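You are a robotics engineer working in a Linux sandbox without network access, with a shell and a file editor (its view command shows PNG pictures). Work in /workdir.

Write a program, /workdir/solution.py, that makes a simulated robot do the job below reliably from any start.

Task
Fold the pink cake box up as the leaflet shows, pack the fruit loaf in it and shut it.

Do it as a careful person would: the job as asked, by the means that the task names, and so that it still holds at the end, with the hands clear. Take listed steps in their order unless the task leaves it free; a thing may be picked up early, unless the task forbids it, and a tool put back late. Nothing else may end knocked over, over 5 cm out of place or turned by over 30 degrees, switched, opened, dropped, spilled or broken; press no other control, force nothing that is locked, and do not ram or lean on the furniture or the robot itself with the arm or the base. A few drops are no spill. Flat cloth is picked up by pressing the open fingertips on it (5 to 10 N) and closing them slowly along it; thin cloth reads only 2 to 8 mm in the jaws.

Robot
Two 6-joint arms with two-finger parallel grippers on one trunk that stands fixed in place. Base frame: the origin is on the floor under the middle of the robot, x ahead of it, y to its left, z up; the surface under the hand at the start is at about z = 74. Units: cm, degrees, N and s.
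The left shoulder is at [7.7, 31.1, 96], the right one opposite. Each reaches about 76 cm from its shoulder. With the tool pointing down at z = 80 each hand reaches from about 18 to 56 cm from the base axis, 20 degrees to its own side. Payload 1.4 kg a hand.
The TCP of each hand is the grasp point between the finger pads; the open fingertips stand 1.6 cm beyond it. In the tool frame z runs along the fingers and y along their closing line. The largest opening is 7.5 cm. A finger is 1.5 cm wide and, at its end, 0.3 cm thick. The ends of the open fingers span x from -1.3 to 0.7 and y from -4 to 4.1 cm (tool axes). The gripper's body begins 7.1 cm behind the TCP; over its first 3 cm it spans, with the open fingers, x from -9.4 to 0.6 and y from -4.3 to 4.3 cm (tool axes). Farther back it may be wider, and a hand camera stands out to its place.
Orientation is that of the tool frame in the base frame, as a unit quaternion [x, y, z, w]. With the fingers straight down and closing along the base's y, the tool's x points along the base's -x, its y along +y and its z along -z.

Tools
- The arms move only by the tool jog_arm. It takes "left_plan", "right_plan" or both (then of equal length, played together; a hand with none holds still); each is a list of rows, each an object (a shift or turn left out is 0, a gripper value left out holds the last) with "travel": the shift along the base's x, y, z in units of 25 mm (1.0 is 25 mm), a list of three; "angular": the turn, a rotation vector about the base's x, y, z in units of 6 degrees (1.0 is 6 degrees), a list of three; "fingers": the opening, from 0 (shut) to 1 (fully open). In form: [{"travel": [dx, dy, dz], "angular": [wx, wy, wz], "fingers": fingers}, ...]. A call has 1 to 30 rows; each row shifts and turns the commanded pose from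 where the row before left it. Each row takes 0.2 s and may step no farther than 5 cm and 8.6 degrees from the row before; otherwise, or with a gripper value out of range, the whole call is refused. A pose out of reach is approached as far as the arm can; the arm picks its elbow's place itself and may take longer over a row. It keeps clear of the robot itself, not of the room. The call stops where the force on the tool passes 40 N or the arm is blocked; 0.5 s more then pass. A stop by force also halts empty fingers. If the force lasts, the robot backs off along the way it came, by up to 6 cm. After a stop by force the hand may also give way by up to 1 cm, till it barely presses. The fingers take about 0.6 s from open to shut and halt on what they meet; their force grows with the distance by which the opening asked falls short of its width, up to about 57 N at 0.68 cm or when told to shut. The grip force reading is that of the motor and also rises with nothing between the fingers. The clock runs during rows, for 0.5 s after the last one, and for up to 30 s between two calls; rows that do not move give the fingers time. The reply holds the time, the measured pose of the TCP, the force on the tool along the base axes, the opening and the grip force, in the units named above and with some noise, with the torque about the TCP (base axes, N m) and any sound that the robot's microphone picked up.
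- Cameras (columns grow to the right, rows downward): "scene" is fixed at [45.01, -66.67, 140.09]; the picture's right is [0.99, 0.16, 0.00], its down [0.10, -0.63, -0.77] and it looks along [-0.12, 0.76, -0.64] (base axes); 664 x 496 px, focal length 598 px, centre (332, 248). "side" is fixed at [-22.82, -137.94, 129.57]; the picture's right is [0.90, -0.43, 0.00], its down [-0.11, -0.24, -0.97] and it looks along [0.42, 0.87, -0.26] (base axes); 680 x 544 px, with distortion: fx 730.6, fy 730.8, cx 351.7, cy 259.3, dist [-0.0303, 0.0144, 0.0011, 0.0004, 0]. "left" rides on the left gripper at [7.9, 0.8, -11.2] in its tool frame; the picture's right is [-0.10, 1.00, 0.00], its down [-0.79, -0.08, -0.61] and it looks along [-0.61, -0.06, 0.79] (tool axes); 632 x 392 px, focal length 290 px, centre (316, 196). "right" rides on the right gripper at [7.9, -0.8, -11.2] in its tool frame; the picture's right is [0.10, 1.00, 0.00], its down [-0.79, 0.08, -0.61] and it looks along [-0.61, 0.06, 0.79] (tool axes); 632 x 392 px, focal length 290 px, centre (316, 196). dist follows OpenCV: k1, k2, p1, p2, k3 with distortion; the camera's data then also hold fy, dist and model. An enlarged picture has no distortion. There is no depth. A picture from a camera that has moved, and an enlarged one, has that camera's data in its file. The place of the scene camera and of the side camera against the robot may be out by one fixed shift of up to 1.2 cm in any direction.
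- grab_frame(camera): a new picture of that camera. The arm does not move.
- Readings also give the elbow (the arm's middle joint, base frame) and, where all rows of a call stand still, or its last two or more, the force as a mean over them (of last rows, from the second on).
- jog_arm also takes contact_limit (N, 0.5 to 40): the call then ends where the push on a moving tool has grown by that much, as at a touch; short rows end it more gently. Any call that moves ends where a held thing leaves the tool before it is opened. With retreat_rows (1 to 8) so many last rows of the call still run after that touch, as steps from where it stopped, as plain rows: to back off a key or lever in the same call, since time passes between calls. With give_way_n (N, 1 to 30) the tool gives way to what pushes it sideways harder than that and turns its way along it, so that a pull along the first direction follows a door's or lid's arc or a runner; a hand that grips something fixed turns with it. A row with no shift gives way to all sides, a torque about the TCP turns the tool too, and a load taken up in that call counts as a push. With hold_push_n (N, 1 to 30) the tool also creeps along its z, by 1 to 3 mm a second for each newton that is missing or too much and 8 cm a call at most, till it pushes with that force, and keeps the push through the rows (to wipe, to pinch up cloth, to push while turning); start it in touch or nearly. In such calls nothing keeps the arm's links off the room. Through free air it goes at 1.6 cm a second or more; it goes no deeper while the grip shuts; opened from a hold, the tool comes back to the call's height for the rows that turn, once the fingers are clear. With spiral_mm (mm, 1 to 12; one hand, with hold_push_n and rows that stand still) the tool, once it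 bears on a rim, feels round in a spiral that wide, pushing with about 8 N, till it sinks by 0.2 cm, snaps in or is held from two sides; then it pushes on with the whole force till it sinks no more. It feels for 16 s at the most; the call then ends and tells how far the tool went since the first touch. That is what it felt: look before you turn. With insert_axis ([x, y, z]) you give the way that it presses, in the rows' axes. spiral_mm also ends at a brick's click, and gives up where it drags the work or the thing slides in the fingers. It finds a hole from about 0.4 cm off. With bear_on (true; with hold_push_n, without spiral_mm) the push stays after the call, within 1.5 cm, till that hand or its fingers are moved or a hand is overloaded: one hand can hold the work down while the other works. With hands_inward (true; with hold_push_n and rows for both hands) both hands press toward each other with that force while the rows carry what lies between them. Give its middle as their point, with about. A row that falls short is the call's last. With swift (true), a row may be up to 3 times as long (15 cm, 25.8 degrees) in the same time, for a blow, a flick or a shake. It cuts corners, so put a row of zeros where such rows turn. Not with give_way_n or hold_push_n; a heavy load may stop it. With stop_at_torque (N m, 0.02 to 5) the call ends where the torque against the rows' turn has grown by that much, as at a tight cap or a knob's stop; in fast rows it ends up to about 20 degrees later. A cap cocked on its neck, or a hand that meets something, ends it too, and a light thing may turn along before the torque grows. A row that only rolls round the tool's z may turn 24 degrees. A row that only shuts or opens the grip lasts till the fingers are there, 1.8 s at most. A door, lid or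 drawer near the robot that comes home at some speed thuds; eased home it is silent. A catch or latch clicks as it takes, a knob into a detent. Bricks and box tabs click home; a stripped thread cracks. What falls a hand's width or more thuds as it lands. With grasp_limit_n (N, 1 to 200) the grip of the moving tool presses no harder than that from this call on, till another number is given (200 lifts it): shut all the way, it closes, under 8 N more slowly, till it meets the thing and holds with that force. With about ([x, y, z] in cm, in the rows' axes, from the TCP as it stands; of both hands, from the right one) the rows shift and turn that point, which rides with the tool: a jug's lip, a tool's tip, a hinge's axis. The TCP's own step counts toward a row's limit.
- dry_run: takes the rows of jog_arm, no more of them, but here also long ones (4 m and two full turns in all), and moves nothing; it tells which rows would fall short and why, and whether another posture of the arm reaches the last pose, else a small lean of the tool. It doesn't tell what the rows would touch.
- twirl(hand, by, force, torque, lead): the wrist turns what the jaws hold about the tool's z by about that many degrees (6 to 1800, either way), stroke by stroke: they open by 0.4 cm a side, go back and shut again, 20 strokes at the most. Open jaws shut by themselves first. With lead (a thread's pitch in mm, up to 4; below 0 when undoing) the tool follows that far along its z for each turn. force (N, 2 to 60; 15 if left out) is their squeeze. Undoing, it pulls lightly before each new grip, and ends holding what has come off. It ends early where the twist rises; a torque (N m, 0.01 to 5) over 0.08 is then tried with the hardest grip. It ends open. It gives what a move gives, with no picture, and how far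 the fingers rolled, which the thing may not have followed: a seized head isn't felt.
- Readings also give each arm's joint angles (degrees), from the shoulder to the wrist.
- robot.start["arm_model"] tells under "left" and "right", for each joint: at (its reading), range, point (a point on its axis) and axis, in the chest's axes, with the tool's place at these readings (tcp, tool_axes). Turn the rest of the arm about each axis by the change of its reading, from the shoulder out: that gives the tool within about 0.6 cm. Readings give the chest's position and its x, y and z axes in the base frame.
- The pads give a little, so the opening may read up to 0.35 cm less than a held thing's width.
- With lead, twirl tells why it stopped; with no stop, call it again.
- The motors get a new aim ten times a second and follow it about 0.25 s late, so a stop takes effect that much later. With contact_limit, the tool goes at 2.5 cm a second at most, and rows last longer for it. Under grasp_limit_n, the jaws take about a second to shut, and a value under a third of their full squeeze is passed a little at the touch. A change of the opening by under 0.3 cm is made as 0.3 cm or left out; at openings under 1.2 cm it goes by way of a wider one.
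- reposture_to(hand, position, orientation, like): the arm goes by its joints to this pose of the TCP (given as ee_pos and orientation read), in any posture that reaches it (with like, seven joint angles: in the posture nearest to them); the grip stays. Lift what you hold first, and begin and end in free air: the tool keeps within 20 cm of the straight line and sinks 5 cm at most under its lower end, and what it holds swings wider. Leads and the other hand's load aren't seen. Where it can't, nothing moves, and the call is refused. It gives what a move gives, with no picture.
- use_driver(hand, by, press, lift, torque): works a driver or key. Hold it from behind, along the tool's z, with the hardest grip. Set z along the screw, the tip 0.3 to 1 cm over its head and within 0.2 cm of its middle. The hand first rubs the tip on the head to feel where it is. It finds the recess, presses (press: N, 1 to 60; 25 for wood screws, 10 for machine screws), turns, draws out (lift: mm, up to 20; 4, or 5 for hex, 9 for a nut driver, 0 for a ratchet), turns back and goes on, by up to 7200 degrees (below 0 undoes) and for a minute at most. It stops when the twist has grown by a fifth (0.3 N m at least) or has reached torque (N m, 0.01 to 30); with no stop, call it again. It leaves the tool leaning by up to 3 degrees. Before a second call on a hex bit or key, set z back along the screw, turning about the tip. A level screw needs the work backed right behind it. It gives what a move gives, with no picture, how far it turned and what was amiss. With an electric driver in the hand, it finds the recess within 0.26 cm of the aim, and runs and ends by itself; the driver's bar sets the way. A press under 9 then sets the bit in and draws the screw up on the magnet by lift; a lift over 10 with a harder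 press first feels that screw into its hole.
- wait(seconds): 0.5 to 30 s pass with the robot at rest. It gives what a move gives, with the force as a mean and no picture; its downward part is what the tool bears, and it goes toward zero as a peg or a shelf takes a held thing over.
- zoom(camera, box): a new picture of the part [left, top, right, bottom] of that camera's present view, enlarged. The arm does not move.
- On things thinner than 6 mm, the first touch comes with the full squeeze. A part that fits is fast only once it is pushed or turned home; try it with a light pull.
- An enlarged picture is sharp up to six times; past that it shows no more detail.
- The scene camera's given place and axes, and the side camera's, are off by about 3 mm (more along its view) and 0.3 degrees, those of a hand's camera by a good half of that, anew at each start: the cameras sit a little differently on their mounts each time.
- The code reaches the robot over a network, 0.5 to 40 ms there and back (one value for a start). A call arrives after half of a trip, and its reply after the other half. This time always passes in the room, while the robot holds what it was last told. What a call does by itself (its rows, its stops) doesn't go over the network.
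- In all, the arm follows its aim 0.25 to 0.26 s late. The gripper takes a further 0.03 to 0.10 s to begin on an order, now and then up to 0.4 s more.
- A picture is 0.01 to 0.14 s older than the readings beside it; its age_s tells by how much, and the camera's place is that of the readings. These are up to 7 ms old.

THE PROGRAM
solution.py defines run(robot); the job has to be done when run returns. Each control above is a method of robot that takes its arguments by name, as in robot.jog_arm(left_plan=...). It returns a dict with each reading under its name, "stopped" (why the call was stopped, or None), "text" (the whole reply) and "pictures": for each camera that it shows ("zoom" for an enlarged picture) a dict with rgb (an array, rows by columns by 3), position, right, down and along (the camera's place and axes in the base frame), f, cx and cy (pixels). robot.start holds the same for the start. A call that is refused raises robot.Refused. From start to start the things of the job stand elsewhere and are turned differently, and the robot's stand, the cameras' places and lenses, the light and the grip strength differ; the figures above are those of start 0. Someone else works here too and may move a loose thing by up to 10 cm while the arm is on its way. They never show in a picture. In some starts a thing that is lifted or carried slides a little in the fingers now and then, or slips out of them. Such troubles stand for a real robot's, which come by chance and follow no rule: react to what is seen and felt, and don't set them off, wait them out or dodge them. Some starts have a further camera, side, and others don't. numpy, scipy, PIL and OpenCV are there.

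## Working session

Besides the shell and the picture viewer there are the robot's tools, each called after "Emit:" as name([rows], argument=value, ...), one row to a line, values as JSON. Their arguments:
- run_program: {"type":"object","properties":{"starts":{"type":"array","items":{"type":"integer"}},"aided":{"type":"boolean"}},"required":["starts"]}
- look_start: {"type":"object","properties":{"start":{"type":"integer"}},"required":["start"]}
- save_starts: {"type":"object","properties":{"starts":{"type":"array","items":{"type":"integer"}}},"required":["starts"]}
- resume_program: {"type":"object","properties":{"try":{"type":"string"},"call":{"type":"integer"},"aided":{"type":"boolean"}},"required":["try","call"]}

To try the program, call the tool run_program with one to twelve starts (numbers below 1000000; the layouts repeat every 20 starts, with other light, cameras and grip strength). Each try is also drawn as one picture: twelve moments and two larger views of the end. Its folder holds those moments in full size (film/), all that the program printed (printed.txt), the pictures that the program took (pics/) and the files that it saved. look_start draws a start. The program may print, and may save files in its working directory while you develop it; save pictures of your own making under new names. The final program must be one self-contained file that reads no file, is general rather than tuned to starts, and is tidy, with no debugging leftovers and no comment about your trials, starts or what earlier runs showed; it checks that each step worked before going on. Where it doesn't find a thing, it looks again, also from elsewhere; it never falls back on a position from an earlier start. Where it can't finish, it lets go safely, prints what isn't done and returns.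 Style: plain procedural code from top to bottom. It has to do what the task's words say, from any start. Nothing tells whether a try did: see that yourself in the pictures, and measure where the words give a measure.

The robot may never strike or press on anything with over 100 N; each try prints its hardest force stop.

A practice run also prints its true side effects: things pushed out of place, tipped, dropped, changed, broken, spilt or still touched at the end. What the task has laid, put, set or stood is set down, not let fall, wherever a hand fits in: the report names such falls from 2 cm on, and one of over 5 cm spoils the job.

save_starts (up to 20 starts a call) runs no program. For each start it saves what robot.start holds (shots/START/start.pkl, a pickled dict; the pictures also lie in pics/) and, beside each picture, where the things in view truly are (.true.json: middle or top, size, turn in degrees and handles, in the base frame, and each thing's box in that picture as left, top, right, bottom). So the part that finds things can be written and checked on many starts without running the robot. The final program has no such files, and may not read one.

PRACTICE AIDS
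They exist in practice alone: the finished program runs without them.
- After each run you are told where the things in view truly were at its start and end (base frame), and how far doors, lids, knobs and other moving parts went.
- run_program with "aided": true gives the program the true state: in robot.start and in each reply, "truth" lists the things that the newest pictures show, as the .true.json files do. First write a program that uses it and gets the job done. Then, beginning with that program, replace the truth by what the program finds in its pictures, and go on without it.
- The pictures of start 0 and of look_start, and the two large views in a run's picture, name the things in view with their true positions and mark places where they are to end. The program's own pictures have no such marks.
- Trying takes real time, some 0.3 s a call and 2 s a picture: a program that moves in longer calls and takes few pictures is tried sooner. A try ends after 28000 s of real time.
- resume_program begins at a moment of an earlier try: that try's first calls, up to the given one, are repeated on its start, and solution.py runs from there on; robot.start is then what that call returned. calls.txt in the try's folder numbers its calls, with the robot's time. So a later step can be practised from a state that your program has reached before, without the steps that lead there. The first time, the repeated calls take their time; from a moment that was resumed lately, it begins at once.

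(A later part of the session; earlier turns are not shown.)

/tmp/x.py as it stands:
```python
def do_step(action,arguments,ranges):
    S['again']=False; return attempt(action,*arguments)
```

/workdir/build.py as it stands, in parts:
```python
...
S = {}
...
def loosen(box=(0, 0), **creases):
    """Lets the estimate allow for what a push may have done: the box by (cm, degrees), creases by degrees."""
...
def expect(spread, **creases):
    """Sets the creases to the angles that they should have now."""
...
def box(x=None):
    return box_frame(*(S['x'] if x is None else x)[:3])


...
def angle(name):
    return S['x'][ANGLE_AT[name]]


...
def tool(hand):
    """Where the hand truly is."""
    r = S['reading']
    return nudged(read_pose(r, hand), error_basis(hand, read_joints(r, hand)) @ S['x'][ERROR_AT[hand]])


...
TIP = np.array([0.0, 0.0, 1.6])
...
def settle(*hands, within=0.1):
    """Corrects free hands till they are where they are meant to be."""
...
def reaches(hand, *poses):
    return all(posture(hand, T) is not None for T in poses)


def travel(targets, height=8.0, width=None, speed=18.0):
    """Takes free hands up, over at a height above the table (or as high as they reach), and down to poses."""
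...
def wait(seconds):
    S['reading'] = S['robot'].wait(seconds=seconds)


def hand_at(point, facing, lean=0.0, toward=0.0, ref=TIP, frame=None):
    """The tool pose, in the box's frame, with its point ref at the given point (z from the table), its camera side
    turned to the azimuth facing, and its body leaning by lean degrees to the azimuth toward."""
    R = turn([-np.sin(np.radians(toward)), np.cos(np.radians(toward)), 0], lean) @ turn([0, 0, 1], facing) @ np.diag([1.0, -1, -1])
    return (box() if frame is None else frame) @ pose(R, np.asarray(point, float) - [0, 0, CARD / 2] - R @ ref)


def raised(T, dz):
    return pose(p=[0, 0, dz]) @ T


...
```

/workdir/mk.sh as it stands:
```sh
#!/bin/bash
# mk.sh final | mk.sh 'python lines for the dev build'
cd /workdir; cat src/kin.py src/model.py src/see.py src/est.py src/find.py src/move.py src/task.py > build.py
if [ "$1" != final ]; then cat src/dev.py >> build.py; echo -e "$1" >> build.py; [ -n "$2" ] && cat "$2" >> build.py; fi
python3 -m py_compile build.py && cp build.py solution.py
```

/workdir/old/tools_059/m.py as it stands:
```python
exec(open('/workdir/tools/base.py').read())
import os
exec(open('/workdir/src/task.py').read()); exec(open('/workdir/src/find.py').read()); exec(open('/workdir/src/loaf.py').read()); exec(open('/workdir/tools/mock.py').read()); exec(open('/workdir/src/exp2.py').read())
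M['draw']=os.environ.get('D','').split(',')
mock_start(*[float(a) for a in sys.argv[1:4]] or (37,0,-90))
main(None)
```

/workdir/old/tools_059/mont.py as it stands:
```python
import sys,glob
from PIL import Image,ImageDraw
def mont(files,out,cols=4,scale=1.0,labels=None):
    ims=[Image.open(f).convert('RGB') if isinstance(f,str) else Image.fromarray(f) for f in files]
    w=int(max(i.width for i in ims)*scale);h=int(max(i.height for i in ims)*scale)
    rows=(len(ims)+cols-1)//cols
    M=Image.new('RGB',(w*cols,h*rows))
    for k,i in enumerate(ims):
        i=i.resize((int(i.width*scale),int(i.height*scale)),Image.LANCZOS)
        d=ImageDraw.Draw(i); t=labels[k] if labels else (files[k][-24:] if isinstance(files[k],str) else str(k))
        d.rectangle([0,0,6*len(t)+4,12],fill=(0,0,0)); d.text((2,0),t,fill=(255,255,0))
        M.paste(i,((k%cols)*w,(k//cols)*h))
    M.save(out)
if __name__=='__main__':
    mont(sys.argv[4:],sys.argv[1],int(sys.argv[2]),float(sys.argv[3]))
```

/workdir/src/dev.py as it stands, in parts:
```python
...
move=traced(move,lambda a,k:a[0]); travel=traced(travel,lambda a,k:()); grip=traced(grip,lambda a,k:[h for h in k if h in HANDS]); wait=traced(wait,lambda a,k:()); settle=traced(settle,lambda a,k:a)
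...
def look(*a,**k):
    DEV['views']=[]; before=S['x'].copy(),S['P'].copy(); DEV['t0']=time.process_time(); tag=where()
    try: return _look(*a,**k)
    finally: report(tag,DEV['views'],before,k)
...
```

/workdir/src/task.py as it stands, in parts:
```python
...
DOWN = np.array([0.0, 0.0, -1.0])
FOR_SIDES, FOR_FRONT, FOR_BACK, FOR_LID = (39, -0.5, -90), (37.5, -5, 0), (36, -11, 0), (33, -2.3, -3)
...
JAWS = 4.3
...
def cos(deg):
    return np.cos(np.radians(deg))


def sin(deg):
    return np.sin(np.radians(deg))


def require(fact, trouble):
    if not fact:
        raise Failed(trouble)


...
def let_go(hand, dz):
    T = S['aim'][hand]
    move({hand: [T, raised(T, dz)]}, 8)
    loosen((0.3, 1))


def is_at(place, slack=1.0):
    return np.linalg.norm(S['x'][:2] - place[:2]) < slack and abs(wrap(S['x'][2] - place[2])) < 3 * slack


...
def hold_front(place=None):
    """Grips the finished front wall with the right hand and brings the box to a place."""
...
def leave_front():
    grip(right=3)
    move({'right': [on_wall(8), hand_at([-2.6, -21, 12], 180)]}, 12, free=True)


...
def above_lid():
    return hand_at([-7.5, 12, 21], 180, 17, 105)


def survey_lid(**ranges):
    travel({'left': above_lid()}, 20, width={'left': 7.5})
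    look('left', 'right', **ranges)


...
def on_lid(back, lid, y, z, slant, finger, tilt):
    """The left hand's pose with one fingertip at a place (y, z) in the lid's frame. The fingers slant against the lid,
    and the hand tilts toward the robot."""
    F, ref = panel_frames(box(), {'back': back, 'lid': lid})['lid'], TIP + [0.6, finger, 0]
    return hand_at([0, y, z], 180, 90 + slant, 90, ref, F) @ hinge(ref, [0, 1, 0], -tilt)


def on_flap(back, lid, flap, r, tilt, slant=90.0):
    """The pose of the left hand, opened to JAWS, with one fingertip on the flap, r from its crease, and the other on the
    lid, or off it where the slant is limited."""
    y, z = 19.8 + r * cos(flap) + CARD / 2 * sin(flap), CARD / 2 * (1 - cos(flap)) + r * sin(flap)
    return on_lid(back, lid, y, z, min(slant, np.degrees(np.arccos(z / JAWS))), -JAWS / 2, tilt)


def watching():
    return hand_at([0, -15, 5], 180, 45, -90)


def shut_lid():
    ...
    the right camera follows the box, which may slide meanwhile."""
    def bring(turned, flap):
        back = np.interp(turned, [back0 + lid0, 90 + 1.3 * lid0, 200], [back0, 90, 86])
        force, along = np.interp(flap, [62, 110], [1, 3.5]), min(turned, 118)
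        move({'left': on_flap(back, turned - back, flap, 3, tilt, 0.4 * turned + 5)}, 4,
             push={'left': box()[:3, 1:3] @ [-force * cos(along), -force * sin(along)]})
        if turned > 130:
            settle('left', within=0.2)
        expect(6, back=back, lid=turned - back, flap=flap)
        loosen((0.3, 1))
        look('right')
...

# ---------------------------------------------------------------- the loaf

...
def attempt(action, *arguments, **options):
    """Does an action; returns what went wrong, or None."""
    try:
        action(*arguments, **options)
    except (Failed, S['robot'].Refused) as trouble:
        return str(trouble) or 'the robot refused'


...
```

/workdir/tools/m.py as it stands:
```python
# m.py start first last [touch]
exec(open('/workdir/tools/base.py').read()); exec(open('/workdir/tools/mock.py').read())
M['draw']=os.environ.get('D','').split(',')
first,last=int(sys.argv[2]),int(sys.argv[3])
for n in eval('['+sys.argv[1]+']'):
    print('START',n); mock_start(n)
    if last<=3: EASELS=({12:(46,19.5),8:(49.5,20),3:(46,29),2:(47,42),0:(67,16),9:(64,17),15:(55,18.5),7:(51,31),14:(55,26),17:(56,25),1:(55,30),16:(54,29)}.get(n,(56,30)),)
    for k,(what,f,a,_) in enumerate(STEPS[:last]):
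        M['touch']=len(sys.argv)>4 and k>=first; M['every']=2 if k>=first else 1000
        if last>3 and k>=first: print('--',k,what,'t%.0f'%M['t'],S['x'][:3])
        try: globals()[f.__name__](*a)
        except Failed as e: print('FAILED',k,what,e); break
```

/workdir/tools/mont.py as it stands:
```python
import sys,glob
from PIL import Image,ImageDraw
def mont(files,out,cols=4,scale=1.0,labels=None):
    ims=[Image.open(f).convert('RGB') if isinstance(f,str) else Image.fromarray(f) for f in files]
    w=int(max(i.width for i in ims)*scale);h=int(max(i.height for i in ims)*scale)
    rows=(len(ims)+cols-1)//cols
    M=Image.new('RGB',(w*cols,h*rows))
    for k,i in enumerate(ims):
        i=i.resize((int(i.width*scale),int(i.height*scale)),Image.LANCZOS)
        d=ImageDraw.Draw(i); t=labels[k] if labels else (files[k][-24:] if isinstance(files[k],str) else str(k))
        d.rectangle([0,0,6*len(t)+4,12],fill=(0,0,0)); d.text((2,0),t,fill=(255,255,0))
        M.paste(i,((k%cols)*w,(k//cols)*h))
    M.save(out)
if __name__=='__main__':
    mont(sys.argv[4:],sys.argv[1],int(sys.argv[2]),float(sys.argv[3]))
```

```bash
cd /workdir && cat runs/084_*/log.txt | cut -c1-170
```

```text
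RESUME (np.float64(0.0499999999999976), '/workdir/runs/081_start11/cp_15.pkl', 15)
STEP 15 shut the lid #376 t663
 t shut_lid:1363 #379 <39 0 64> e [-0.77 -0.36 -0.04] tilt 0
 t shut_lid:1365 #381 <39 0 64> e [-0.77 -0.36 -0.04] tilt 0
 t shut_lid:1366 #384 <39 0 64> e [-0.77 -0.36 -0.04] tilt 0
LOOK 1 shut_lid:1367 #386 agree 77/90 49/50 err [0.8 0.3 0.1] inner 92/87 cpu 0.2
 t survey_lid:1243 #388 <39 0 64> e [-0.81 -0.31 -0.04] tilt 0
LOOK 3 survey_lid:1244 #390 agree 175/181 95/101 err [0.8 0.3 0.1] inner 92/87 cpu 0.2
 t shut_lid:1370 #393 <39 0 64> e [-0.83 -0.3 -0.04] tilt 0
 m shut_lid:1371 #394 <39 0 64> e [-0.83 -0.3 -0.04] tilt 0 | l tip [0.4 17. 10.3] off [-0.2 0.1 -0.2] F [3. 2. -3.] w 4.30
 m bring:1350 #395 <57 2 73> e [-0.83 -0.3 -0.04] tilt 0 | l tip [0.4 12.5 12.3] off [-0.2 0.1 -0.2] F [-0. 1. -3.] w 4.30
LOOK 5 bring:1356 #396 agree 81/87 err [ 0.8  0.1 -0. ] inner 92/87 cpu 0.1
 m bring:1350 #397 <66 4 85> e [-0.82 -0.15 -0.04] tilt 0 | l tip [0.3 9.9 12.9] off [-0.3 0.1 -0.1] F [-0. 1. -2.] w 4.30
LOOK 6 bring:1356 #398 agree 89/95 err [0.8 0.1 0.1] inner 92/87 cpu 0.1
 m bring:1350 #399 <76 6 90> e [-0.8 -0.11 -0.04] tilt 0 | l tip [0.3 7.1 13.3] off [-0.2 0.1 -0.3] F [0. 2. -2.] w 4.30
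LOOK 7 bring:1356 #400 agree 66/73 err [0.8 0.1 0.1] inner 92/87 cpu 0.1
 m bring:1350 #401 <89 8 91> e [-0.82 -0.15 -0.04] tilt 0 | l tip [0.3 3.9 13.1] off [-0.3 0.3 -0.3] F [-4. 3. 2.] w 4.30
LOOK 8 bring:1356 #402 agree 47/57 err [0.8 0.1 0.2] inner 92/87 cpu 0.1
 m bring:1350 #403 <90 13 101> e [-0.8 -0.16 -0.04] tilt 0 | l tip [0.4 2.1 12.4] off [-0.2 0.5 -0.3] F [-4. 2. 2.] w 4.30
LOOK 9 bring:1356 #404 agree 80/87 err [0.8 0.1 0.4] inner 92/87 cpu 0.1
 m bring:1350 #405 <90 27 105> e [-0.84 -0.17 -0.04] tilt 0 | l tip [0.4 0.5 11.3] off [-0.2 0.6 -0.2] F [-3. 3. 2.] w 4.30
LOOK 10 bring:1356 #406 agree 80/85 err [0.8 0.1 0.6] flap 100/105 inner 92/87 lid 32/27 cpu 0.1
 m bring:1350 #407 <90 43 105> e [-0.84 -0.17 -0.04] tilt 0 | l tip [0.4 -0.8 9.9] off [-0.2 0.4 0. ] F [-3. 5. 2.] w 4.32
 s bring:1353 #410 <90 44 106> e [-0.84 -0.17 -0.04] tilt 0 | l tip [0.4 -1. 9.8] off [-0.2 0.2 -0. ] F [3. -3. 1.] w 4.32
LOOK 11 bring:1356 #411 agree 41/46 err [0.8 0.1 0.6] flap 99/106 inner 92/87 lid 48/44 cpu 0.1
 m bring:1350 #412 <84 62 111> e [-0.83 -0.15 -0.04] tilt 0 | l tip [0.4 -0.5 8.3] off [-0.2 0.5 -0.1] F [-2. 5. 3.] w 4.32
 s bring:1353 #415 <84 62 111> e [-0.83 -0.15 -0.04] tilt 0 | l tip [0.4 -0.7 8.3] off [-0.1 0.3 -0. ] F [3. -2. 2.] w 4.35
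LOOK 12 bring:1356 #416 agree 31/35 err [0.8 0.1 0.6] back 88/84 inner 92/87 lid 57/62 cpu 0.1
TROUBLE shut_lid () the box is not where it was #416
 g clear_hands:1500 #418 <82 58 94> e [-0.83 -0.15 -0.04] tilt 0 | l tip [0.4 -0.8 8.3] off [0. -0.1 0. ] F [3. -4. 2.] w 6.37 | r tip [-0.5 -14.6 5. ] off [-0. -0. -0.] 
 m clear_hands:1504 #419 <81 44 65> e [-0.92 -0.26 -0.04] tilt 0 | l tip [-0.5 -0.7 10.4] off [-0.2 0.5 -0.8] F [0. 1. -2.] w 6.35
 m clear_hands:1504 #420 <77 42 65> e [-0.92 -0.26 -0.04] tilt 0 | l tip [-1.2 -1.2 13.2] off [-0.1 0.4 -0.8] F [-0. 0. -2.] w 6.35
 m clear_hands:1504 #421 <50 33 65> e [-0.92 -0.26 -0.04] tilt 0 | l tip [-1.2 -1.3 16.7] off [-0.1 0.3 -1.4] F [-1. 3. -2.] w 6.35
 m clear_hands:1504 #423 <50 33 65> e [-0.92 -0.26 -0.04] tilt 0 | r tip [-0.3 -16.6 6.8] off [0.2 0.2 -0.3] F [-0. 1. -2.] w 7.50
 m clear_hands:1504 #424 <50 33 65> e [-0.92 -0.26 -0.04] tilt 0 | r tip [-0.2 -18.7 8.9] off [0.2 0.2 -0.3] F [-1. 0. -2.] w 7.50
 m clear_hands:1504 #425 <50 33 65> e [-0.92 -0.26 -0.04] tilt 0 | r tip [-0.3 -18.7 12.9] off [0.1 0.2 -0.3] F [-1. 0. -3.] w 7.50
 m clear_hands:1504 #426 <50 33 65> e [-0.92 -0.26 -0.04] tilt 0 | r tip [-0.4 -18.7 16.9] off [0. 0.2 -0.3] F [-0. 1. -3.] w 7.50
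GAVE UP shut the lid the box is not where it was
END back 50 bearL 92 bearR 91 fearL 90 fearR 90 flap 65 front 90 inner 87 lid 33 sideL 90 sideR 90 top 92 wingL 92 wingR 93 box [31.9 -2.9 -3. ] loaf [ 31.9  -2.9 177.   
```

```bash
cd /workdir && python3 tools/mont.py v/a.png 2 0.8 runs/084_start11/s001* runs/084_start11/s003* runs/084_start11/s010* runs/084_start11/s012*
```

```text
(no output)
```

View /workdir/v/a.png

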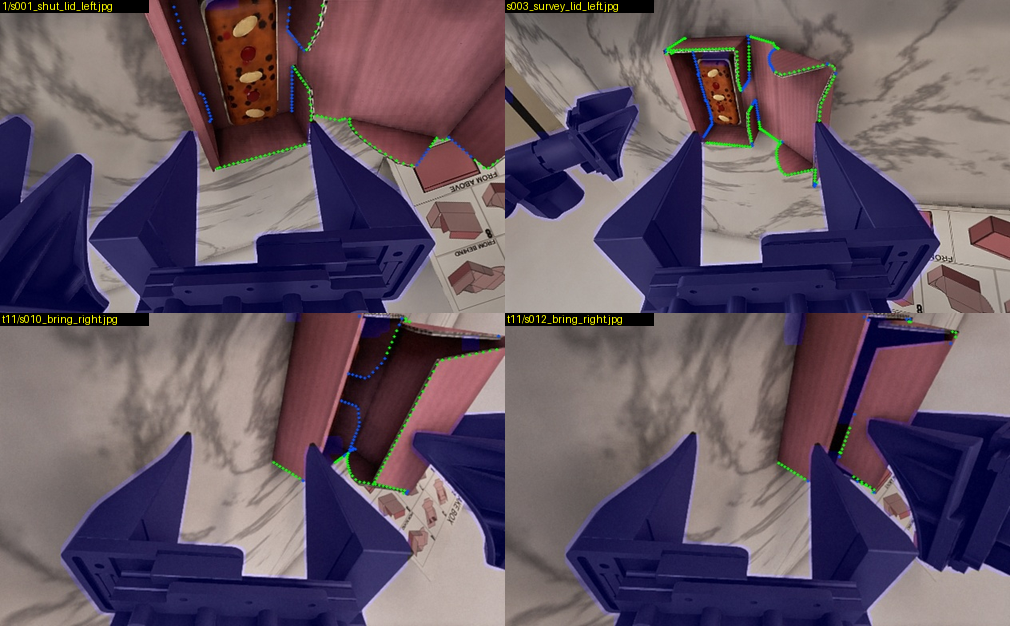

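```bash
cd /workdir && python3 - <<'E'
t=open('src/task.py').read()
t=t.replace("hand_at([0, -15, 5], 180, 45, -90)","hand_at([-3, -16.5, 5], 183, 48, -87)")
t=t.replace("""        loosen((0.3, 1))
        look('right')
    if angle('back') + angle('lid') > 172""","""        loosen((0.3, 1))
        attempt(look, 'right')
    if angle('back') + angle('lid') > 172""")
open('src/task.py','w').write(t)
E
python3 tools/m.py 17 15 16 | tail -5 | cut -c1-200; ./mk.sh "DEV.update(resume=(78,81),fine=True)" /tmp/x.py
cat > tools/cl.sh <<'E'
#!/bin/bash
# closing summary
cd /workdir; for f in $(for a in "$@"; do ls runs/$a*/log.txt; done); do echo $f; sed -n '/^STEP 15/,$p' $f | grep -v "^ t \|clear_hands\|NOTE.*head" | awk '/^ [ms] (bring|shut_lid|let_go)/{match($0,/<[^>]*>/);a=substr($0,RSTART,RLENGTH); match($0,/e \[[^]]*\]/); split(substr($0,RSTART+3,RLENGTH-4),e," "); printf "%s%s ", a, (e[2]!=l?"y" e[2]:""); l=e[2]; next} /^LOOK/{next} /TROUBLE|END|Trace|Error|GAVE/{print "\n  " substr($0,1,170)}'; done
E
chmod +x tools/cl.sh
```

```text
 fold_side:1073        t93 easel 1.1 lwrist;  
 slide_held:970        t271 easel 2.2 box;  
-- 15 shut the lid t476 [33.  -2.3 -3. ]
 shut_lid:1366         t490 limit 5.4 lj4;  
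 survey_lid:1243       t495 limit 5.1 lj4;  
```

Emit:
resume_program(try="081_start11", call=376, aided=true)

```text
start 11: the program ran to its end; ended at 741 s after 63 calls; force stops 0; side effects: none; picture: runs/085_start11/film.png
truly, at the start (base frame, cm): pink cake box middle [35.8, 15.4, 74.1], turned -114.0 degrees; fruit loaf middle [37.1, -12.5, 75.5], turned -129.0 degrees; pink cake box inside top [36.0, 15.3, 74.3], turned -114.0 degrees; pink cake box right back ear middle [38.6, 2.8, 74.1], turned to 0.0 degrees (shut 90.0, open 0.0); pink cake box right side middle [31.6, 6.0, 74.1], turned to -0.0 degrees (shut 90.0, open 0.0); pink cake box right lid wing middle [46.1, 0.8, 74.1], turned to 0.0 degrees (shut 90.0, open 0.0); pink cake box right front ear middle [24.5, 9.2, 74.1], turned to -0.0 degrees (shut 90.0, open 0.0); pink cake box front wall middle [28.7, 18.6, 74.1], turned to -0.0 degrees (shut 90.0, open 0.0); pink cake box wall top middle [26.0, 19.8, 74.1], turned to -0.0 degrees (shut 90.0, open 0.0); pink cake box inner wall middle [23.3, 21.0, 74.1], turned to -0.0 degrees (shut 90.0, open 0.0); pink cake box left front ear middle [33.0, 27.9, 74.1], turned to -0.0 degrees (shut 90.0, open 0.0); pink cake box back wall middle [43.0, 12.1, 74.1], turned to -0.0 degrees (shut 90.0, open 0.0); pink cake box left side middle [40.1, 24.8, 74.1], turned to -0.0 degrees (shut 90.0, open 0.0); pink cake box lid middle [49.6, 9.1, 74.1], turned to -0.0 degrees (shut 90.0, open 0.0); pink cake box left back ear middle [47.1, 21.6, 74.1], turned to 0.0 degrees (shut 90.0, open 0.0); pink cake box lid flap middle [55.8, 6.3, 74.1], turned to -0.0 degrees (shut 90.0, open 0.0)
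truly, at the end (base frame, cm): pink cake box middle [32.0, -2.7, 74.1], turned -3.0 degrees; fruit loaf middle [31.9, -2.7, 75.8], turned 177.0 degrees; pink cake box lid flap middle [32.4, 6.0, 88.2], turned to 63.9 degrees (shut 90.0, open 0.0); pink cake box lid middle [32.5, 7.1, 82.4], turned to 38.6 degrees (shut 90.0, open 0.0); pink cake box left lid wing middle [25.3, 5.7, 82.9], turned to 91.6 degrees (shut 90.0, open 0.0); pink cake box right lid wing middle [39.5, 5.0, 82.9], turned to 92.6 degrees (shut 90.0, open 0.0); pink cake box wall top middle [31.7, -7.5, 79.4], turned to 92.2 degrees (shut 90.0, open 0.0); pink cake box left back ear middle [27.5, 2.4, 76.8], turned to 89.6 degrees (shut 90.0, open 0.0); pink cake box right back ear middle [37.0, 1.9, 76.8], turned to 89.6 degrees (shut 90.0, open 0.0); pink cake box back wall middle [32.4, 4.4, 76.0], turned to 42.7 degrees (shut 90.0, open 0.0); pink cake box left side middle [24.3, -2.3, 76.8], turned to 89.7 degrees (shut 90.0, open 0.0); pink cake box inner wall middle [31.7, -7.1, 76.8], turned to 87.0 degrees (shut 90.0, open 0.0); pink cake box right side middle [39.6, -3.1, 76.8], turned to 89.7 degrees (shut 90.0, open 0.0); pink cake box front wall middle [31.7, -7.9, 76.8], turned to 89.5 degrees (shut 90.0, open 0.0)
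truly, parts that move: pink cake box right back ear turns from 90 (shut) to 0 (open) degrees: 0 at the start, 0 to 90.6 on the way, 89.6 at the end; pink cake box right side turns from 90 (shut) to 0 (open) degrees: -0 at the start, -0 to 89.7 on the way, 89.7 at the end; pink cake box right lid wing turns from 90 (shut) to 0 (open) degrees: 0 at the start, 0 to 92.8 on the way, 92.6 at the end; pink cake box right front ear turns from 90 (shut) to 0 (open) degrees: -0 at the start, -0 to -0 on the way, -0 at the end; pink cake box front wall turns from 90 (shut) to 0 (open) degrees: -0 at the start, -0 to 89.5 on the way, 89.5 at the end; pink cake box wall top turns from 90 (shut) to 0 (open) degrees: -0 at the start, -0 to 92.2 on the way, 92.2 at the end; pink cake box inner wall turns from 90 (shut) to 0 (open) degrees: -0 at the start, -0 to 87.1 on the way, 87 at the end; pink cake box left front ear turns from 90 (shut) to 0 (open) degrees: -0 at the start, -0 to -0 on the way, -0 at the end
```

```bash
cd /workdir && cat runs/085_*/log.txt | cut -c1-170 | tail -28
```

```text
 m bring:1350 #407 <90 44 105> e [-0.78 -0.19 -0.04] tilt 0 | l tip [0.4 -0.9 9.7] off [-0.2 0.3 -0.1] F [-4. 5. 2.] w 4.32
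 s bring:1353 #410 <90 45 105> e [-0.78 -0.19 -0.04] tilt 0 | l tip [0.4 -1. 9.8] off [-0.2 0.1 -0.1] F [3. -4. 1.] w 4.30
LOOK 11 bring:1356 #411 agree 30/35 err [ 0.8  0.1 -0.2] flap 99/105 inner 92/87 cpu 0.1
 m bring:1350 #412 <84 65 105> e [-0.75 -0.17 -0.04] tilt 0 | l tip [0.4 -0.8 8.2] off [-0.2 0.2 -0.1] F [-3. 4. 3.] w 4.32
 s bring:1353 #414 <84 65 105> e [-0.75 -0.17 -0.04] tilt 0 | l tip [0.5 -0.9 8.3] off [-0.1 0.1 -0.1] F [3. -6. 3.] w 4.32
LOOK 12 bring:1356 #415 agree 34/39 err [ 0.7  0.  -0.2] back 90/84 bearL 97/90 flap 113/105 inner 92/87 lid 59/65 cpu 0.1
 m bring:1350 #416 <85 71 102> e [-0.66 -0.09 -0.04] tilt 0 | l tip [0.5 -1.2 7.5] off [-0.1 0. -0.2] F [-3. 5. 2.] w 4.32
 s bring:1353 #417 <85 71 99> e [-0.68 0.21 -0.04] tilt 0 | l tip [0.5 -1.1 7.7] off [-0.1 0.1 0. ] F [-2. 3. -0.] w 4.30
LOOK 13 bring:1356 #418 agree 16/24 err [ 0.7 -0.3 -0.2] bearL 97/89 flap 113/99 inner 92/87 lid 63/71 cpu 0.1
TROUBLE look ('right',) the box is not where it was #418
 m bring:1350 #419 <85 68 92> e [-0.68 0.21 -0.04] tilt 0 | l tip [0.7 -1.5 7.9] off [0.1 -0.1 1. ] F [-4. 7. 6.] w 4.35
 s bring:1353 #422 <84 69 92> e [-0.68 0.21 -0.04] tilt 0 | l tip [0.7 -1.5 7.7] off [0.1 -0.1 0.8] F [0. -1. 16.] w 4.35
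LOOK 14 bring:1356 #423 agree 15/20 err [ 0.7 -0.3 -0.2] bearL 97/89 flap 113/92 inner 92/87 cpu 0.1
TROUBLE look ('right',) the box is not where it was #423
 m shut_lid:1376 #424 <85 69 94> e [-0.68 0.21 -0.04] tilt 0 | l tip [0.3 -1.1 8.1] off [-0.3 1.3 1.9] F [-2. 4. 27.] w 5.77
 w shut_lid:1377 #425 <85 69 94> e [-0.68 0.21 -0.04] tilt 0
 m let_go:904 #426 <67 49 64> e [-0.67 0.01 -0.04] tilt 0 | l tip [0.6 -2.3 14.5] off [0. 0.1 -0.7] F [1. 1. -2.] w 5.77
 t shut_lid:1381 #428 <46 49 71> e [-0.67 0.01 -0.04] tilt 0
LOOK 15 shut_lid:1382 #430 agree 0/11 32/38 err [ 0.7 -0.1 -0.2] back 88/46 bearL 97/90 flap 88/71 inner 92/87 cpu 0.5
TROUBLE shut_lid () the box is not where it was #430
 g clear_hands:1500 #432 <42 49 75> e [-0.67 0.01 -0.04] tilt 0 | l tip [0.4 2.8 15. ] off [-0.2 0.1 0. ] F [4. -3. 0.] w 7.47 | r tip [-3.2 -16.1 5. ] off [-0. -0. 0.] F
 m clear_hands:1504 #433 <43 39 64> e [-0.67 0.01 -0.04] tilt 0 | l tip [-0.5 4.1 18.7] off [-0.9 0.5 0.8] F [1. -2. -1.] w 7.47
 m clear_hands:1504 #435 <43 39 64> e [-0.67 0.01 -0.04] tilt 0 | r tip [-2.7 -18. 6.8] off [0.3 0.3 -0.1] F [-1. 1. -2.] w 7.50
 m clear_hands:1504 #436 <43 39 64> e [-0.67 0.01 -0.04] tilt 0 | r tip [-2.5 -20.2 9.1] off [0.4 0.4 0.1] F [0. 1. -2.] w 7.50
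 m clear_hands:1504 #437 <43 39 64> e [-0.67 0.01 -0.04] tilt 0 | r tip [-2.6 -20.2 13. ] off [0.3 0.4 0. ] F [-1. 0. -2.] w 7.50
 m clear_hands:1504 #438 <43 39 64> e [-0.67 0.01 -0.04] tilt 0 | r tip [-2.7 -20.1 17. ] off [0.2 0.5 0.1] F [-0. 1. -2.] w 7.50
GAVE UP shut the lid the box is not where it was
END back 43 bearL 90 bearR 90 fearL 90 fearR 90 flap 64 front 90 inner 87 lid 39 sideL 90 sideR 90 top 92 wingL 92 wingR 93 box [32.  -2.7 -3. ] loaf [ 31.9  -2.7 177.   
```

```bash
cd /workdir && grep LOOK runs/085_*/log.txt | cut -c1-120 | head -9; python3 tools/mont.py v/a.png 2 0.8 runs/085_start11/s009* runs/085_start11/s011* runs/085_start11/s012* runs/085_start11/s015*
```

```text
LOOK 1 shut_lid:1367 #386 agree 76/89 54/58 err [0.8 0.3 0. ] inner 92/87 cpu 0.2
LOOK 3 survey_lid:1244 #390 agree 179/185 100/105 err [0.8 0.3 0.1] inner 92/87 cpu 0.2
LOOK 5 bring:1356 #396 agree 86/100 err [0.8 0.2 0.1] inner 92/87 cpu 0.1
LOOK 6 bring:1356 #398 agree 89/109 err [0.8 0.2 0.3] inner 92/87 cpu 0.1
LOOK 7 bring:1356 #400 agree 91/116 err [ 0.8  0.1 -0. ] inner 92/87 cpu 0.1
LOOK 8 bring:1356 #402 agree 35/44 err [ 0.8  0.1 -0.1] inner 92/87 lid 4/8 cpu 0.1
LOOK 9 bring:1356 #404 agree 66/76 err [ 0.8  0.1 -0.1] flap 99/104 inner 92/87 lid 18/13 cpu 0.1
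LOOK 10 bring:1356 #406 agree 49/58 err [ 0.8  0.1 -0.2] flap 96/106 inner 92/87 lid 34/27 cpu 0.1
LOOK 11 bring:1356 #411 agree 30/35 err [ 0.8  0.1 -0.2] flap 99/105 inner 92/87 cpu 0.1
```

View /workdir/v/a.png

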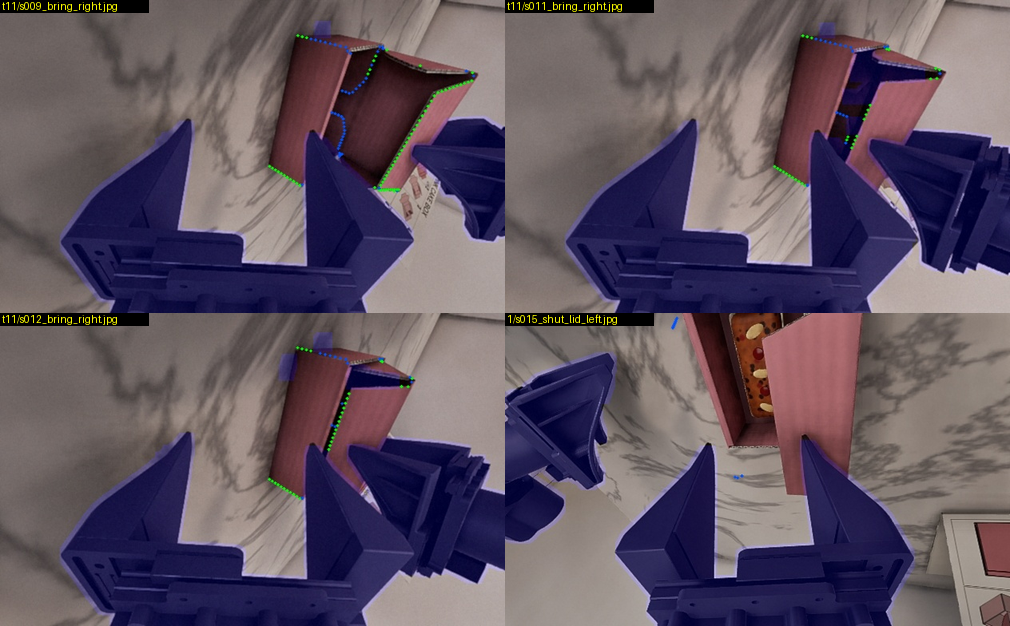

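```bash
cd /workdir && python3 - <<'E'
t=open('src/task.py').read()
a=t.index("    def bring(turned, flap):"); b=t.index('# ---------------------------------------------------------------- the loaf')
t=t[:a]+'''    def bring(turned, flap, r):
        back = min(np.interp(turned, [back0 + lid0, 90 + 1.3 * lid0], [back0, 90]), np.interp(turned, [136, 145], [90, 86]))
        force, along = np.interp(flap, [62, 110], [1, 3.5]), min(turned, 118)
        move({'left': on_flap(back, turned - back, flap, r, tilt, 0.4 * turned + 5)}, 4,
             push={'left': box()[:3, 1:3] @ [-force * cos(along), -force * sin(along)]})
        expect(6, back=back, lid=turned - back, flap=flap)
        if turned > 130:
            settle('left', within=0.2)
        else:
            loosen((0.2, 1))
            attempt(look, 'right')
    if angle('back') + angle('lid') > 172:
        return
    if not is_at(FOR_LID, 1.5):
        hold_front(FOR_LID)
        leave_front()
    tilt = next((t for t in range(15, 30, 2) if reaches('left', on_flap(86, 74, 114, 2.4, t - 3))), 30)
    travel({'right': watching()}, 10, width={'right': 7.5})
    if angle('lid') < 15:
        travel({'left': above_lid()}, 20)
        travel({'left': raised(on_flap(86, 67, 114, 2.7, tilt), 1)}, 18)
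        look('left', 'right')
    survey_lid()
    back0, lid0, flap0 = angle('back'), angle('lid'), angle('flap')
    travel({'left': on_flap(back0, lid0, flap0 - 45, 4.2, tilt, 22)}, 18, width={'left': JAWS})
    move({'left': on_flap(back0, lid0, flap0 - 4, 3, tilt, 0.4 * (back0 + lid0) + 5)}, 4, free=True)
    for turned in (56, 66, 78, 92, 107, 122):
        if turned > back0 + lid0 + 5:
            bring(turned, min(flap0 + 1.3 * (turned - back0 - lid0), 92), 3)
    for turned, flap, r in ((136, 100, 3), (145, 112, 3), (153, 114, 2.7), (160, 114, 2.4)):
        bring(turned, flap + 6 * S['again'], r)
    require(tool('left')[2, 3] - S['aim']['left'][2, 3] < 0.6, 'the flap stands on the front wall')
    path = [on_lid(88, turned - 88, 15.3, 0, slant, 2.9, tilt) for turned, slant in ((163, 66), (165, 85), (173, 94), (182, 104))]
    move({'left': path}, 3, width={'left': 5.8}, push={'left': np.outer([3, 3.5, 6, 10], DOWN)}, ref=TIP + [0.6, 2.9, 0])
    wait(8)
    let_go('left', 9)
    expect(3, back=88, lid=92, flap=88)
    loosen((0.6, 2))
    survey_lid(back=(20, 92), lid=(0, 96))
    require(angle('back') + angle('lid') > 172, 'the lid does not stay shut')


'''+t[b:]
open('src/task.py','w').write(t)
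E
python3 tools/m.py 17 15 16 | tail -5 | cut -c1-200; ./mk.sh "DEV.update(resume=(78,81),fine=True)"
```

```text
 fold_side:1073        t93 easel 1.1 lwrist;  
 slide_held:970        t271 easel 2.2 box;  
-- 15 shut the lid t476 [33.  -2.3 -3. ]
 shut_lid:1367         t490 limit 6.0 lj4;  
 survey_lid:1243       t494 limit 5.1 lj4;  
```

Emit:
resume_program(try="081_start11", call=376, aided=true)

```text
start 11: the program ran to its end; ended at 729 s after 48 calls; force stops 0; side effects: none; picture: runs/086_start11/film.png
truly, at the start (base frame, cm): pink cake box middle [35.8, 15.4, 74.1], turned -114.0 degrees; fruit loaf middle [37.1, -12.5, 75.5], turned -129.0 degrees; pink cake box inside top [36.0, 15.3, 74.3], turned -114.0 degrees; pink cake box right back ear middle [38.6, 2.8, 74.1], turned to 0.0 degrees (shut 90.0, open 0.0); pink cake box right side middle [31.6, 6.0, 74.1], turned to -0.0 degrees (shut 90.0, open 0.0); pink cake box right lid wing middle [46.1, 0.8, 74.1], turned to 0.0 degrees (shut 90.0, open 0.0); pink cake box right front ear middle [24.5, 9.2, 74.1], turned to -0.0 degrees (shut 90.0, open 0.0); pink cake box front wall middle [28.7, 18.6, 74.1], turned to -0.0 degrees (shut 90.0, open 0.0); pink cake box wall top middle [26.0, 19.8, 74.1], turned to -0.0 degrees (shut 90.0, open 0.0); pink cake box inner wall middle [23.3, 21.0, 74.1], turned to -0.0 degrees (shut 90.0, open 0.0); pink cake box left front ear middle [33.0, 27.9, 74.1], turned to -0.0 degrees (shut 90.0, open 0.0); pink cake box back wall middle [43.0, 12.1, 74.1], turned to -0.0 degrees (shut 90.0, open 0.0); pink cake box left side middle [40.1, 24.8, 74.1], turned to -0.0 degrees (shut 90.0, open 0.0); pink cake box lid middle [49.6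, 9.1, 74.1], turned to -0.0 degrees (shut 90.0, open 0.0); pink cake box left back ear middle [47.1, 21.6, 74.1], turned to 0.0 degrees (shut 90.0, open 0.0); pink cake box lid flap middle [55.8, 6.3, 74.1], turned to -0.0 degrees (shut 90.0, open 0.0)
truly, at the end (base frame, cm): pink cake box middle [32.0, -2.1, 74.1], turned -4.0 degrees; fruit loaf middle [32.0, -2.2, 75.8], turned 176.0 degrees; pink cake box wall top middle [31.7, -7.0, 79.4], turned to 92.1 degrees (shut 90.0, open 0.0); pink cake box front wall middle [31.7, -7.3, 76.8], turned to 89.5 degrees (shut 90.0, open 0.0); pink cake box inner wall middle [31.7, -6.6, 76.8], turned to 87.1 degrees (shut 90.0, open 0.0); pink cake box lid flap middle [31.8, -6.1, 77.0], turned to 85.8 degrees (shut 90.0, open 0.0); pink cake box left side middle [24.4, -1.6, 76.8], turned to 89.8 degrees (shut 90.0, open 0.0); pink cake box lid middle [32.1, -1.4, 79.3], turned to 93.9 degrees (shut 90.0, open 0.0); pink cake box left lid wing middle [24.9, -1.1, 77.5], turned to 91.2 degrees (shut 90.0, open 0.0); pink cake box left back ear middle [27.6, 3.0, 76.8], turned to 90.4 degrees (shut 90.0, open 0.0); pink cake box right side middle [39.7, -2.6, 76.8], turned to 89.8 degrees (shut 90.0, open 0.0); pink cake box right lid wing middle [39.2, -2.1, 77.5], turned to 92.0 degrees (shut 90.0, open 0.0); pink cake box back wall middle [32.4, 3.1, 76.8], turned to 87.8 degrees (shut 90.0, open 0.0); pink cake box right back ear middle [37.1, 2.4, 76.8], turned to 90.3 degrees (shut 90.0, open 0.0)
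truly, parts that move: pink cake box right back ear turns from 90 (shut) to 0 (open) degrees: 0 at the start, 0 to 91.9 on the way, 90.3 at the end; pink cake box right side turns from 90 (shut) to 0 (open) degrees: -0 at the start, -0 to 89.8 on the way, 89.8 at the end; pink cake box right lid wing turns from 90 (shut) to 0 (open) degrees: 0 at the start, 0 to 92.8 on the way, 92 at the end; pink cake box right front ear turns from 90 (shut) to 0 (open) degrees: -0 at the start, -0 to -0 on the way, -0 at the end; pink cake box front wall turns from 90 (shut) to 0 (open) degrees: -0 at the start, -0 to 89.5 on the way, 89.5 at the end; pink cake box wall top turns from 90 (shut) to 0 (open) degrees: -0 at the start, -0 to 92.1 on the way, 92.1 at the end; pink cake box inner wall turns from 90 (shut) to 0 (open) degrees: -0 at the start, -0 to 87.1 on the way, 87.1 at the end; pink cake box left front ear turns from 90 (shut) to 0 (open) degrees: -0 at the start, -0 to -0 on the way, -0 at the end
```

Emit:
resume_program(try="078_start0", call=366, aided=true)

```text
start 0: the program ran to its end; ended at 713 s after 50 calls; force stops 0; side effects: none; picture: runs/087_start0/film.png
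truly, at the start (base frame, cm): pink cake box middle [44.7, 6.9, 74.1], turned -161.0 degrees; fruit loaf middle [41.9, -23.2, 75.5], turned -143.0 degrees; pink cake box inside top [44.7, 6.8, 74.3], turned -161.0 degrees; pink cake box right lid wing middle [41.2, -10.5, 74.1], turned to 0.0 degrees (shut 90.0, open 0.0); pink cake box right back ear middle [37.5, -3.8, 74.1], turned to 0.0 degrees (shut 90.0, open 0.0); pink cake box lid flap middle [51.8, -13.8, 74.1], turned to -0.0 degrees (shut 90.0, open 0.0); pink cake box lid middle [49.6, -7.4, 74.1], turned to -0.0 degrees (shut 90.0, open 0.0); pink cake box right side middle [34.9, 3.6, 74.1], turned to -0.0 degrees (shut 90.0, open 0.0); pink cake box back wall middle [47.2, -0.5, 74.1], turned to -0.0 degrees (shut 90.0, open 0.0); pink cake box inner wall middle [40.2, 19.9, 74.1], turned to 0.0 degrees (shut 90.0, open 0.0); pink cake box left lid wing middle [58.2, -4.7, 74.1], turned to 0.0 degrees (shut 90.0, open 0.0); pink cake box right front ear middle [32.4, 10.9, 74.1], turned to -0.0 degrees (shut 90.0, open 0.0); pink cake box wall top middle [41.2, 17.1, 74.1], turned to -0.0 degrees (shut 90.0, open 0.0); cake box leaflet middle [71.5, 38.3, 87.3], turned -76.0 degrees; pink cake box left back ear middle [56.9, 2.9, 74.1], turned to 0.0 degrees (shut 90.0, open 0.0); pink cake box front wall middle [42.1, 14.3, 74.1], turned to -0.0 degrees (shut 90.0, open 0.0)
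truly, at the end (base frame, cm): pink cake box middle [33.2, -1.9, 74.1], turned -3.0 degrees; pink cake box front wall middle [32.9, -7.1, 76.8], turned to 89.5 degrees (shut 90.0, open 0.0); pink cake box wall top middle [32.9, -6.7, 79.4], turned to 90.8 degrees (shut 90.0, open 0.0); pink cake box inner wall middle [33.0, -6.4, 76.8], turned to 88.4 degrees (shut 90.0, open 0.0); pink cake box lid flap middle [33.0, -5.9, 76.9], turned to 85.2 degrees (shut 90.0, open 0.0); pink cake box left side middle [25.5, -1.5, 76.8], turned to 89.8 degrees (shut 90.0, open 0.0); pink cake box lid middle [33.2, -1.2, 79.3], turned to 94.6 degrees (shut 90.0, open 0.0); pink cake box left lid wing middle [26.1, -1.0, 77.5], turned to 90.7 degrees (shut 90.0, open 0.0); pink cake box left back ear middle [28.7, 3.2, 76.8], turned to 89.5 degrees (shut 90.0, open 0.0); pink cake box right side middle [40.8, -2.3, 76.8], turned to 89.9 degrees (shut 90.0, open 0.0); pink cake box right lid wing middle [40.4, -1.7, 77.5], turned to 91.2 degrees (shut 90.0, open 0.0); pink cake box back wall middle [33.5, 3.4, 76.8], turned to 87.7 degrees (shut 90.0, open 0.0); pink cake box right back ear middle [38.2, 2.7, 76.8], turned to 89.5 degrees (shut 90.0, open 0.0)
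truly, parts that move: pink cake box right lid wing turns from 90 (shut) to 0 (open) degrees: 0 at the start, 0 to 92.4 on the way, 91.2 at the end; pink cake box right back ear turns from 90 (shut) to 0 (open) degrees: 0 at the start, 0 to 91.5 on the way, 89.5 at the end; pink cake box lid flap turns from 90 (shut) to 0 (open) degrees: -0 at the start, -0 to 109.3 on the way, 85.2 at the end; pink cake box lid turns from 90 (shut) to 0 (open) degrees: -0 at the start, -0 to 94.6 on the way, 94.6 at the end; pink cake box right side turns from 90 (shut) to 0 (open) degrees: -0 at the start, -0 to 89.9 on the way, 89.9 at the end; pink cake box back wall turns from 90 (shut) to 0 (open) degrees: -0 at the start, -0 to 90.5 on the way, 87.7 at the end; pink cake box inner wall turns from 90 (shut) to 0 (open) degrees: 0 at the start, 0 to 88.4 on the way, 88.4 at the end; pink cake box left lid wing turns from 90 (shut) to 0 (open) degrees: 0 at the start, 0 to 92.6 on the way, 90.7 at the end
```

Emit:
resume_program(try="081_start14", call=452, aided=true)

```text
start 14: the program ran to its end; ended at 843 s after 47 calls; force stops 0; side effects: none; picture: runs/088_start14/film.png
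truly, at the start (base frame, cm): pink cake box middle [36.1, 15.7, 74.1], turned -2.0 degrees; fruit loaf middle [31.9, -8.1, 75.5], turned 22.0 degrees; pink cake box inside top [36.1, 15.9, 74.3], turned -2.0 degrees; pink cake box inner wall middle [35.6, 2.0, 74.1], turned to 0.0 degrees (shut 90.0, open 0.0); pink cake box back wall middle [36.4, 23.6, 74.1], turned to -0.0 degrees (shut 90.0, open 0.0); pink cake box left back ear middle [26.1, 23.9, 74.1], turned to 0.0 degrees (shut 90.0, open 0.0); pink cake box left front ear middle [25.5, 8.4, 74.1], turned to -0.0 degrees (shut 90.0, open 0.0); pink cake box wall top middle [35.7, 4.9, 74.1], turned to -0.0 degrees (shut 90.0, open 0.0); pink cake box lid middle [36.7, 30.8, 74.1], turned to -0.0 degrees (shut 90.0, open 0.0); pink cake box left lid wing middle [27.7, 31.4, 74.1], turned to 0.0 degrees (shut 90.0, open 0.0); pink cake box left side middle [25.8, 16.1, 74.1], turned to -0.0 degrees (shut 90.0, open 0.0); pink cake box front wall middle [35.8, 7.9, 74.1], turned to -0.0 degrees (shut 90.0, open 0.0); pink cake box right back ear middle [46.7, 23.1, 74.1], turned to 0.0 degrees (shut 90.0, open 0.0); pink cake box lid flap middle [36.9, 37.7, 74.1], turned to -0.0 degrees (shut 90.0, open 0.0); pink cake box right lid wing middle [45.7, 30.7, 74.1], turned to 0.0 degrees (shut 90.0, open 0.0); pink cake box right side middle [46.4, 15.3, 74.1], turned to -0.0 degrees (shut 90.0, open 0.0)
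truly, at the end (base frame, cm): pink cake box middle [32.5, -1.2, 74.1], turned -4.0 degrees; fruit loaf middle [32.4, -1.3, 75.8], turned -5.0 degrees; pink cake box wall top middle [32.2, -6.1, 79.5], turned to 88.7 degrees (shut 90.0, open 0.0); pink cake box front wall middle [32.2, -6.4, 76.8], turned to 89.5 degrees (shut 90.0, open 0.0); pink cake box left front ear middle [27.5, -5.7, 76.8], turned to 89.6 degrees (shut 90.0, open 0.0); pink cake box inner wall middle [32.2, -5.7, 76.8], turned to 90.5 degrees (shut 90.0, open 0.0); pink cake box lid flap middle [32.2, -5.2, 77.0], turned to 85.9 degrees (shut 90.0, open 0.0); pink cake box right front ear middle [36.9, -6.4, 76.8], turned to 89.6 degrees (shut 90.0, open 0.0); pink cake box left side middle [24.9, -0.7, 76.8], turned to 89.8 degrees (shut 90.0, open 0.0); pink cake box lid middle [32.6, -0.5, 79.3], turned to 93.8 degrees (shut 90.0, open 0.0); pink cake box left lid wing middle [25.4, -0.2, 77.5], turned to 90.7 degrees (shut 90.0, open 0.0); pink cake box left back ear middle [28.2, 3.9, 76.8], turned to 89.5 degrees (shut 90.0, open 0.0); pink cake box right side middle [40.2, -1.8, 76.8], turned to 89.8 degrees (shut 90.0, open 0.0); pink cake box right lid wing middle [39.7, -1.2, 77.5], turned to 91.2 degrees (shut 90.0, open 0.0); pink cake box back wall middle [32.9, 4.0, 76.8], turned to 87.7 degrees (shut 90.0, open 0.0); pink cake box right back ear middle [37.6, 3.3, 76.8], turned to 89.5 degrees (shut 90.0, open 0.0)
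truly, parts that move: pink cake box inner wall turns from 90 (shut) to 0 (open) degrees: 0 at the start, 0 to 109 on the way, 90.5 at the end; pink cake box back wall turns from 90 (shut) to 0 (open) degrees: -0 at the start, -0.9 to 90.5 on the way, 87.7 at the end; pink cake box left back ear turns from 90 (shut) to 0 (open) degrees: 0 at the start, -28.7 to 153.4 on the way, 89.5 at the end; pink cake box left front ear turns from 90 (shut) to 0 (open) degrees: -0 at the start, -28.8 to 145.4 on the way, 89.6 at the end; pink cake box wall top turns from 90 (shut) to 0 (open) degrees: -0 at the start, -0 to 97.3 on the way, 88.7 at the end; pink cake box lid turns from 90 (shut) to 0 (open) degrees: -0 at the start, -0.7 to 93.8 on the way, 93.8 at the end; pink cake box left lid wing turns from 90 (shut) to 0 (open) degrees: 0 at the start, 0 to 155.3 on the way, 90.7 at the end; pink cake box left side turns from 90 (shut) to 0 (open) degrees: -0 at the start, -0 to 147.1 on the way, 89.8 at the end
```

```bash
cd /workdir && tools/cl.sh 086 087 088; tail -n3 runs/08[678]*/log.txt | grep LOOK
```

```text
runs/086_start11/log.txt
<39 0 64>y-0.29 <57 2 75> <66 4 84>y-0.23 <76 6 88>y-0.22 <89 8 89>y-0.18 <90 13 101>y-0.15 <90 27 104>y-0.17 <90 45 102>y-0.18 <90 46 102> <84 64 102> <84 64 102> <85 69 100> <86 74 97>y0.32 <86 81 95>y0.42 <86 80 96>y0.62 <90 94 87>y0.52 <88 94 86> 
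  END back 88 bearL 90 bearR 90 fearL 90 fearR 90 flap 86 front 90 inner 87 lid 94 sideL 90 sideR 90 top 92 wingL 91 wingR 92 box [32.  -2.1 -4. ] loaf [ 32.   -2.2 176.   
runs/087_start0/log.txt
<40 1 64>y-0.01 <57 2 72> <65 4 83>y-0.05 <75 6 89> <88 8 91>y-0.07 <90 16 99>y-0.06 <90 28 103>y-0.02 <90 44 105>y-0.03 <89 48 105> <83 62 109> <83 63 109> <84 66 108> <85 69 109> <86 79 102>y0.37 <86 79 97>y0.57 <90 94 86> <88 95 85> 
  END back 88 bearL 90 bearR 90 fearL 90 fearR 90 flap 85 front 90 inner 88 lid 95 sideL 90 sideR 90 top 91 wingL 91 wingR 91 box [33.2 -1.9 -3. ] loaf [ 33.   -1.9 177.   
runs/088_start14/log.txt
<39 0 63>y0.62 <59 2 69> <68 4 80>y0.68 <79 6 82>y0.69 <90 9 83>y0.65 <90 22 85>y0.66 <90 34 91>y0.7 <90 46 97> <90 46 97> <83 63 98> <84 66 99>y0.99 <85 70 96>y0.98 <85 72 97> <86 79 96>y1.29 <86 79 96>y1.5 <90 94 87>y1.29 <88 94 86> 
  END back 88 bearL 90 bearR 90 fearL 90 fearR 90 flap 86 front 90 inner 90 lid 94 sideL 90 sideR 90 top 89 wingL 91 wingR 91 box [32.5 -1.2 -4. ] loaf [32.4 -1.3 -5.   1.8
LOOK 11 survey_lid:1244 #424 agree 89/94 23/26 err [0.9 0.2 0.3] bearL 97/90 inner 92/87 cpu 2.0
LOOK 11 survey_lid:1244 #416 agree 94/99 22/25 err [ 0.   0.1 -0.1]  cpu 2.2
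LOOK 11 survey_lid:1244 #499 agree 77/84 23/26 err [ 0.4 -0.7 -0.4]  cpu 2.0
```

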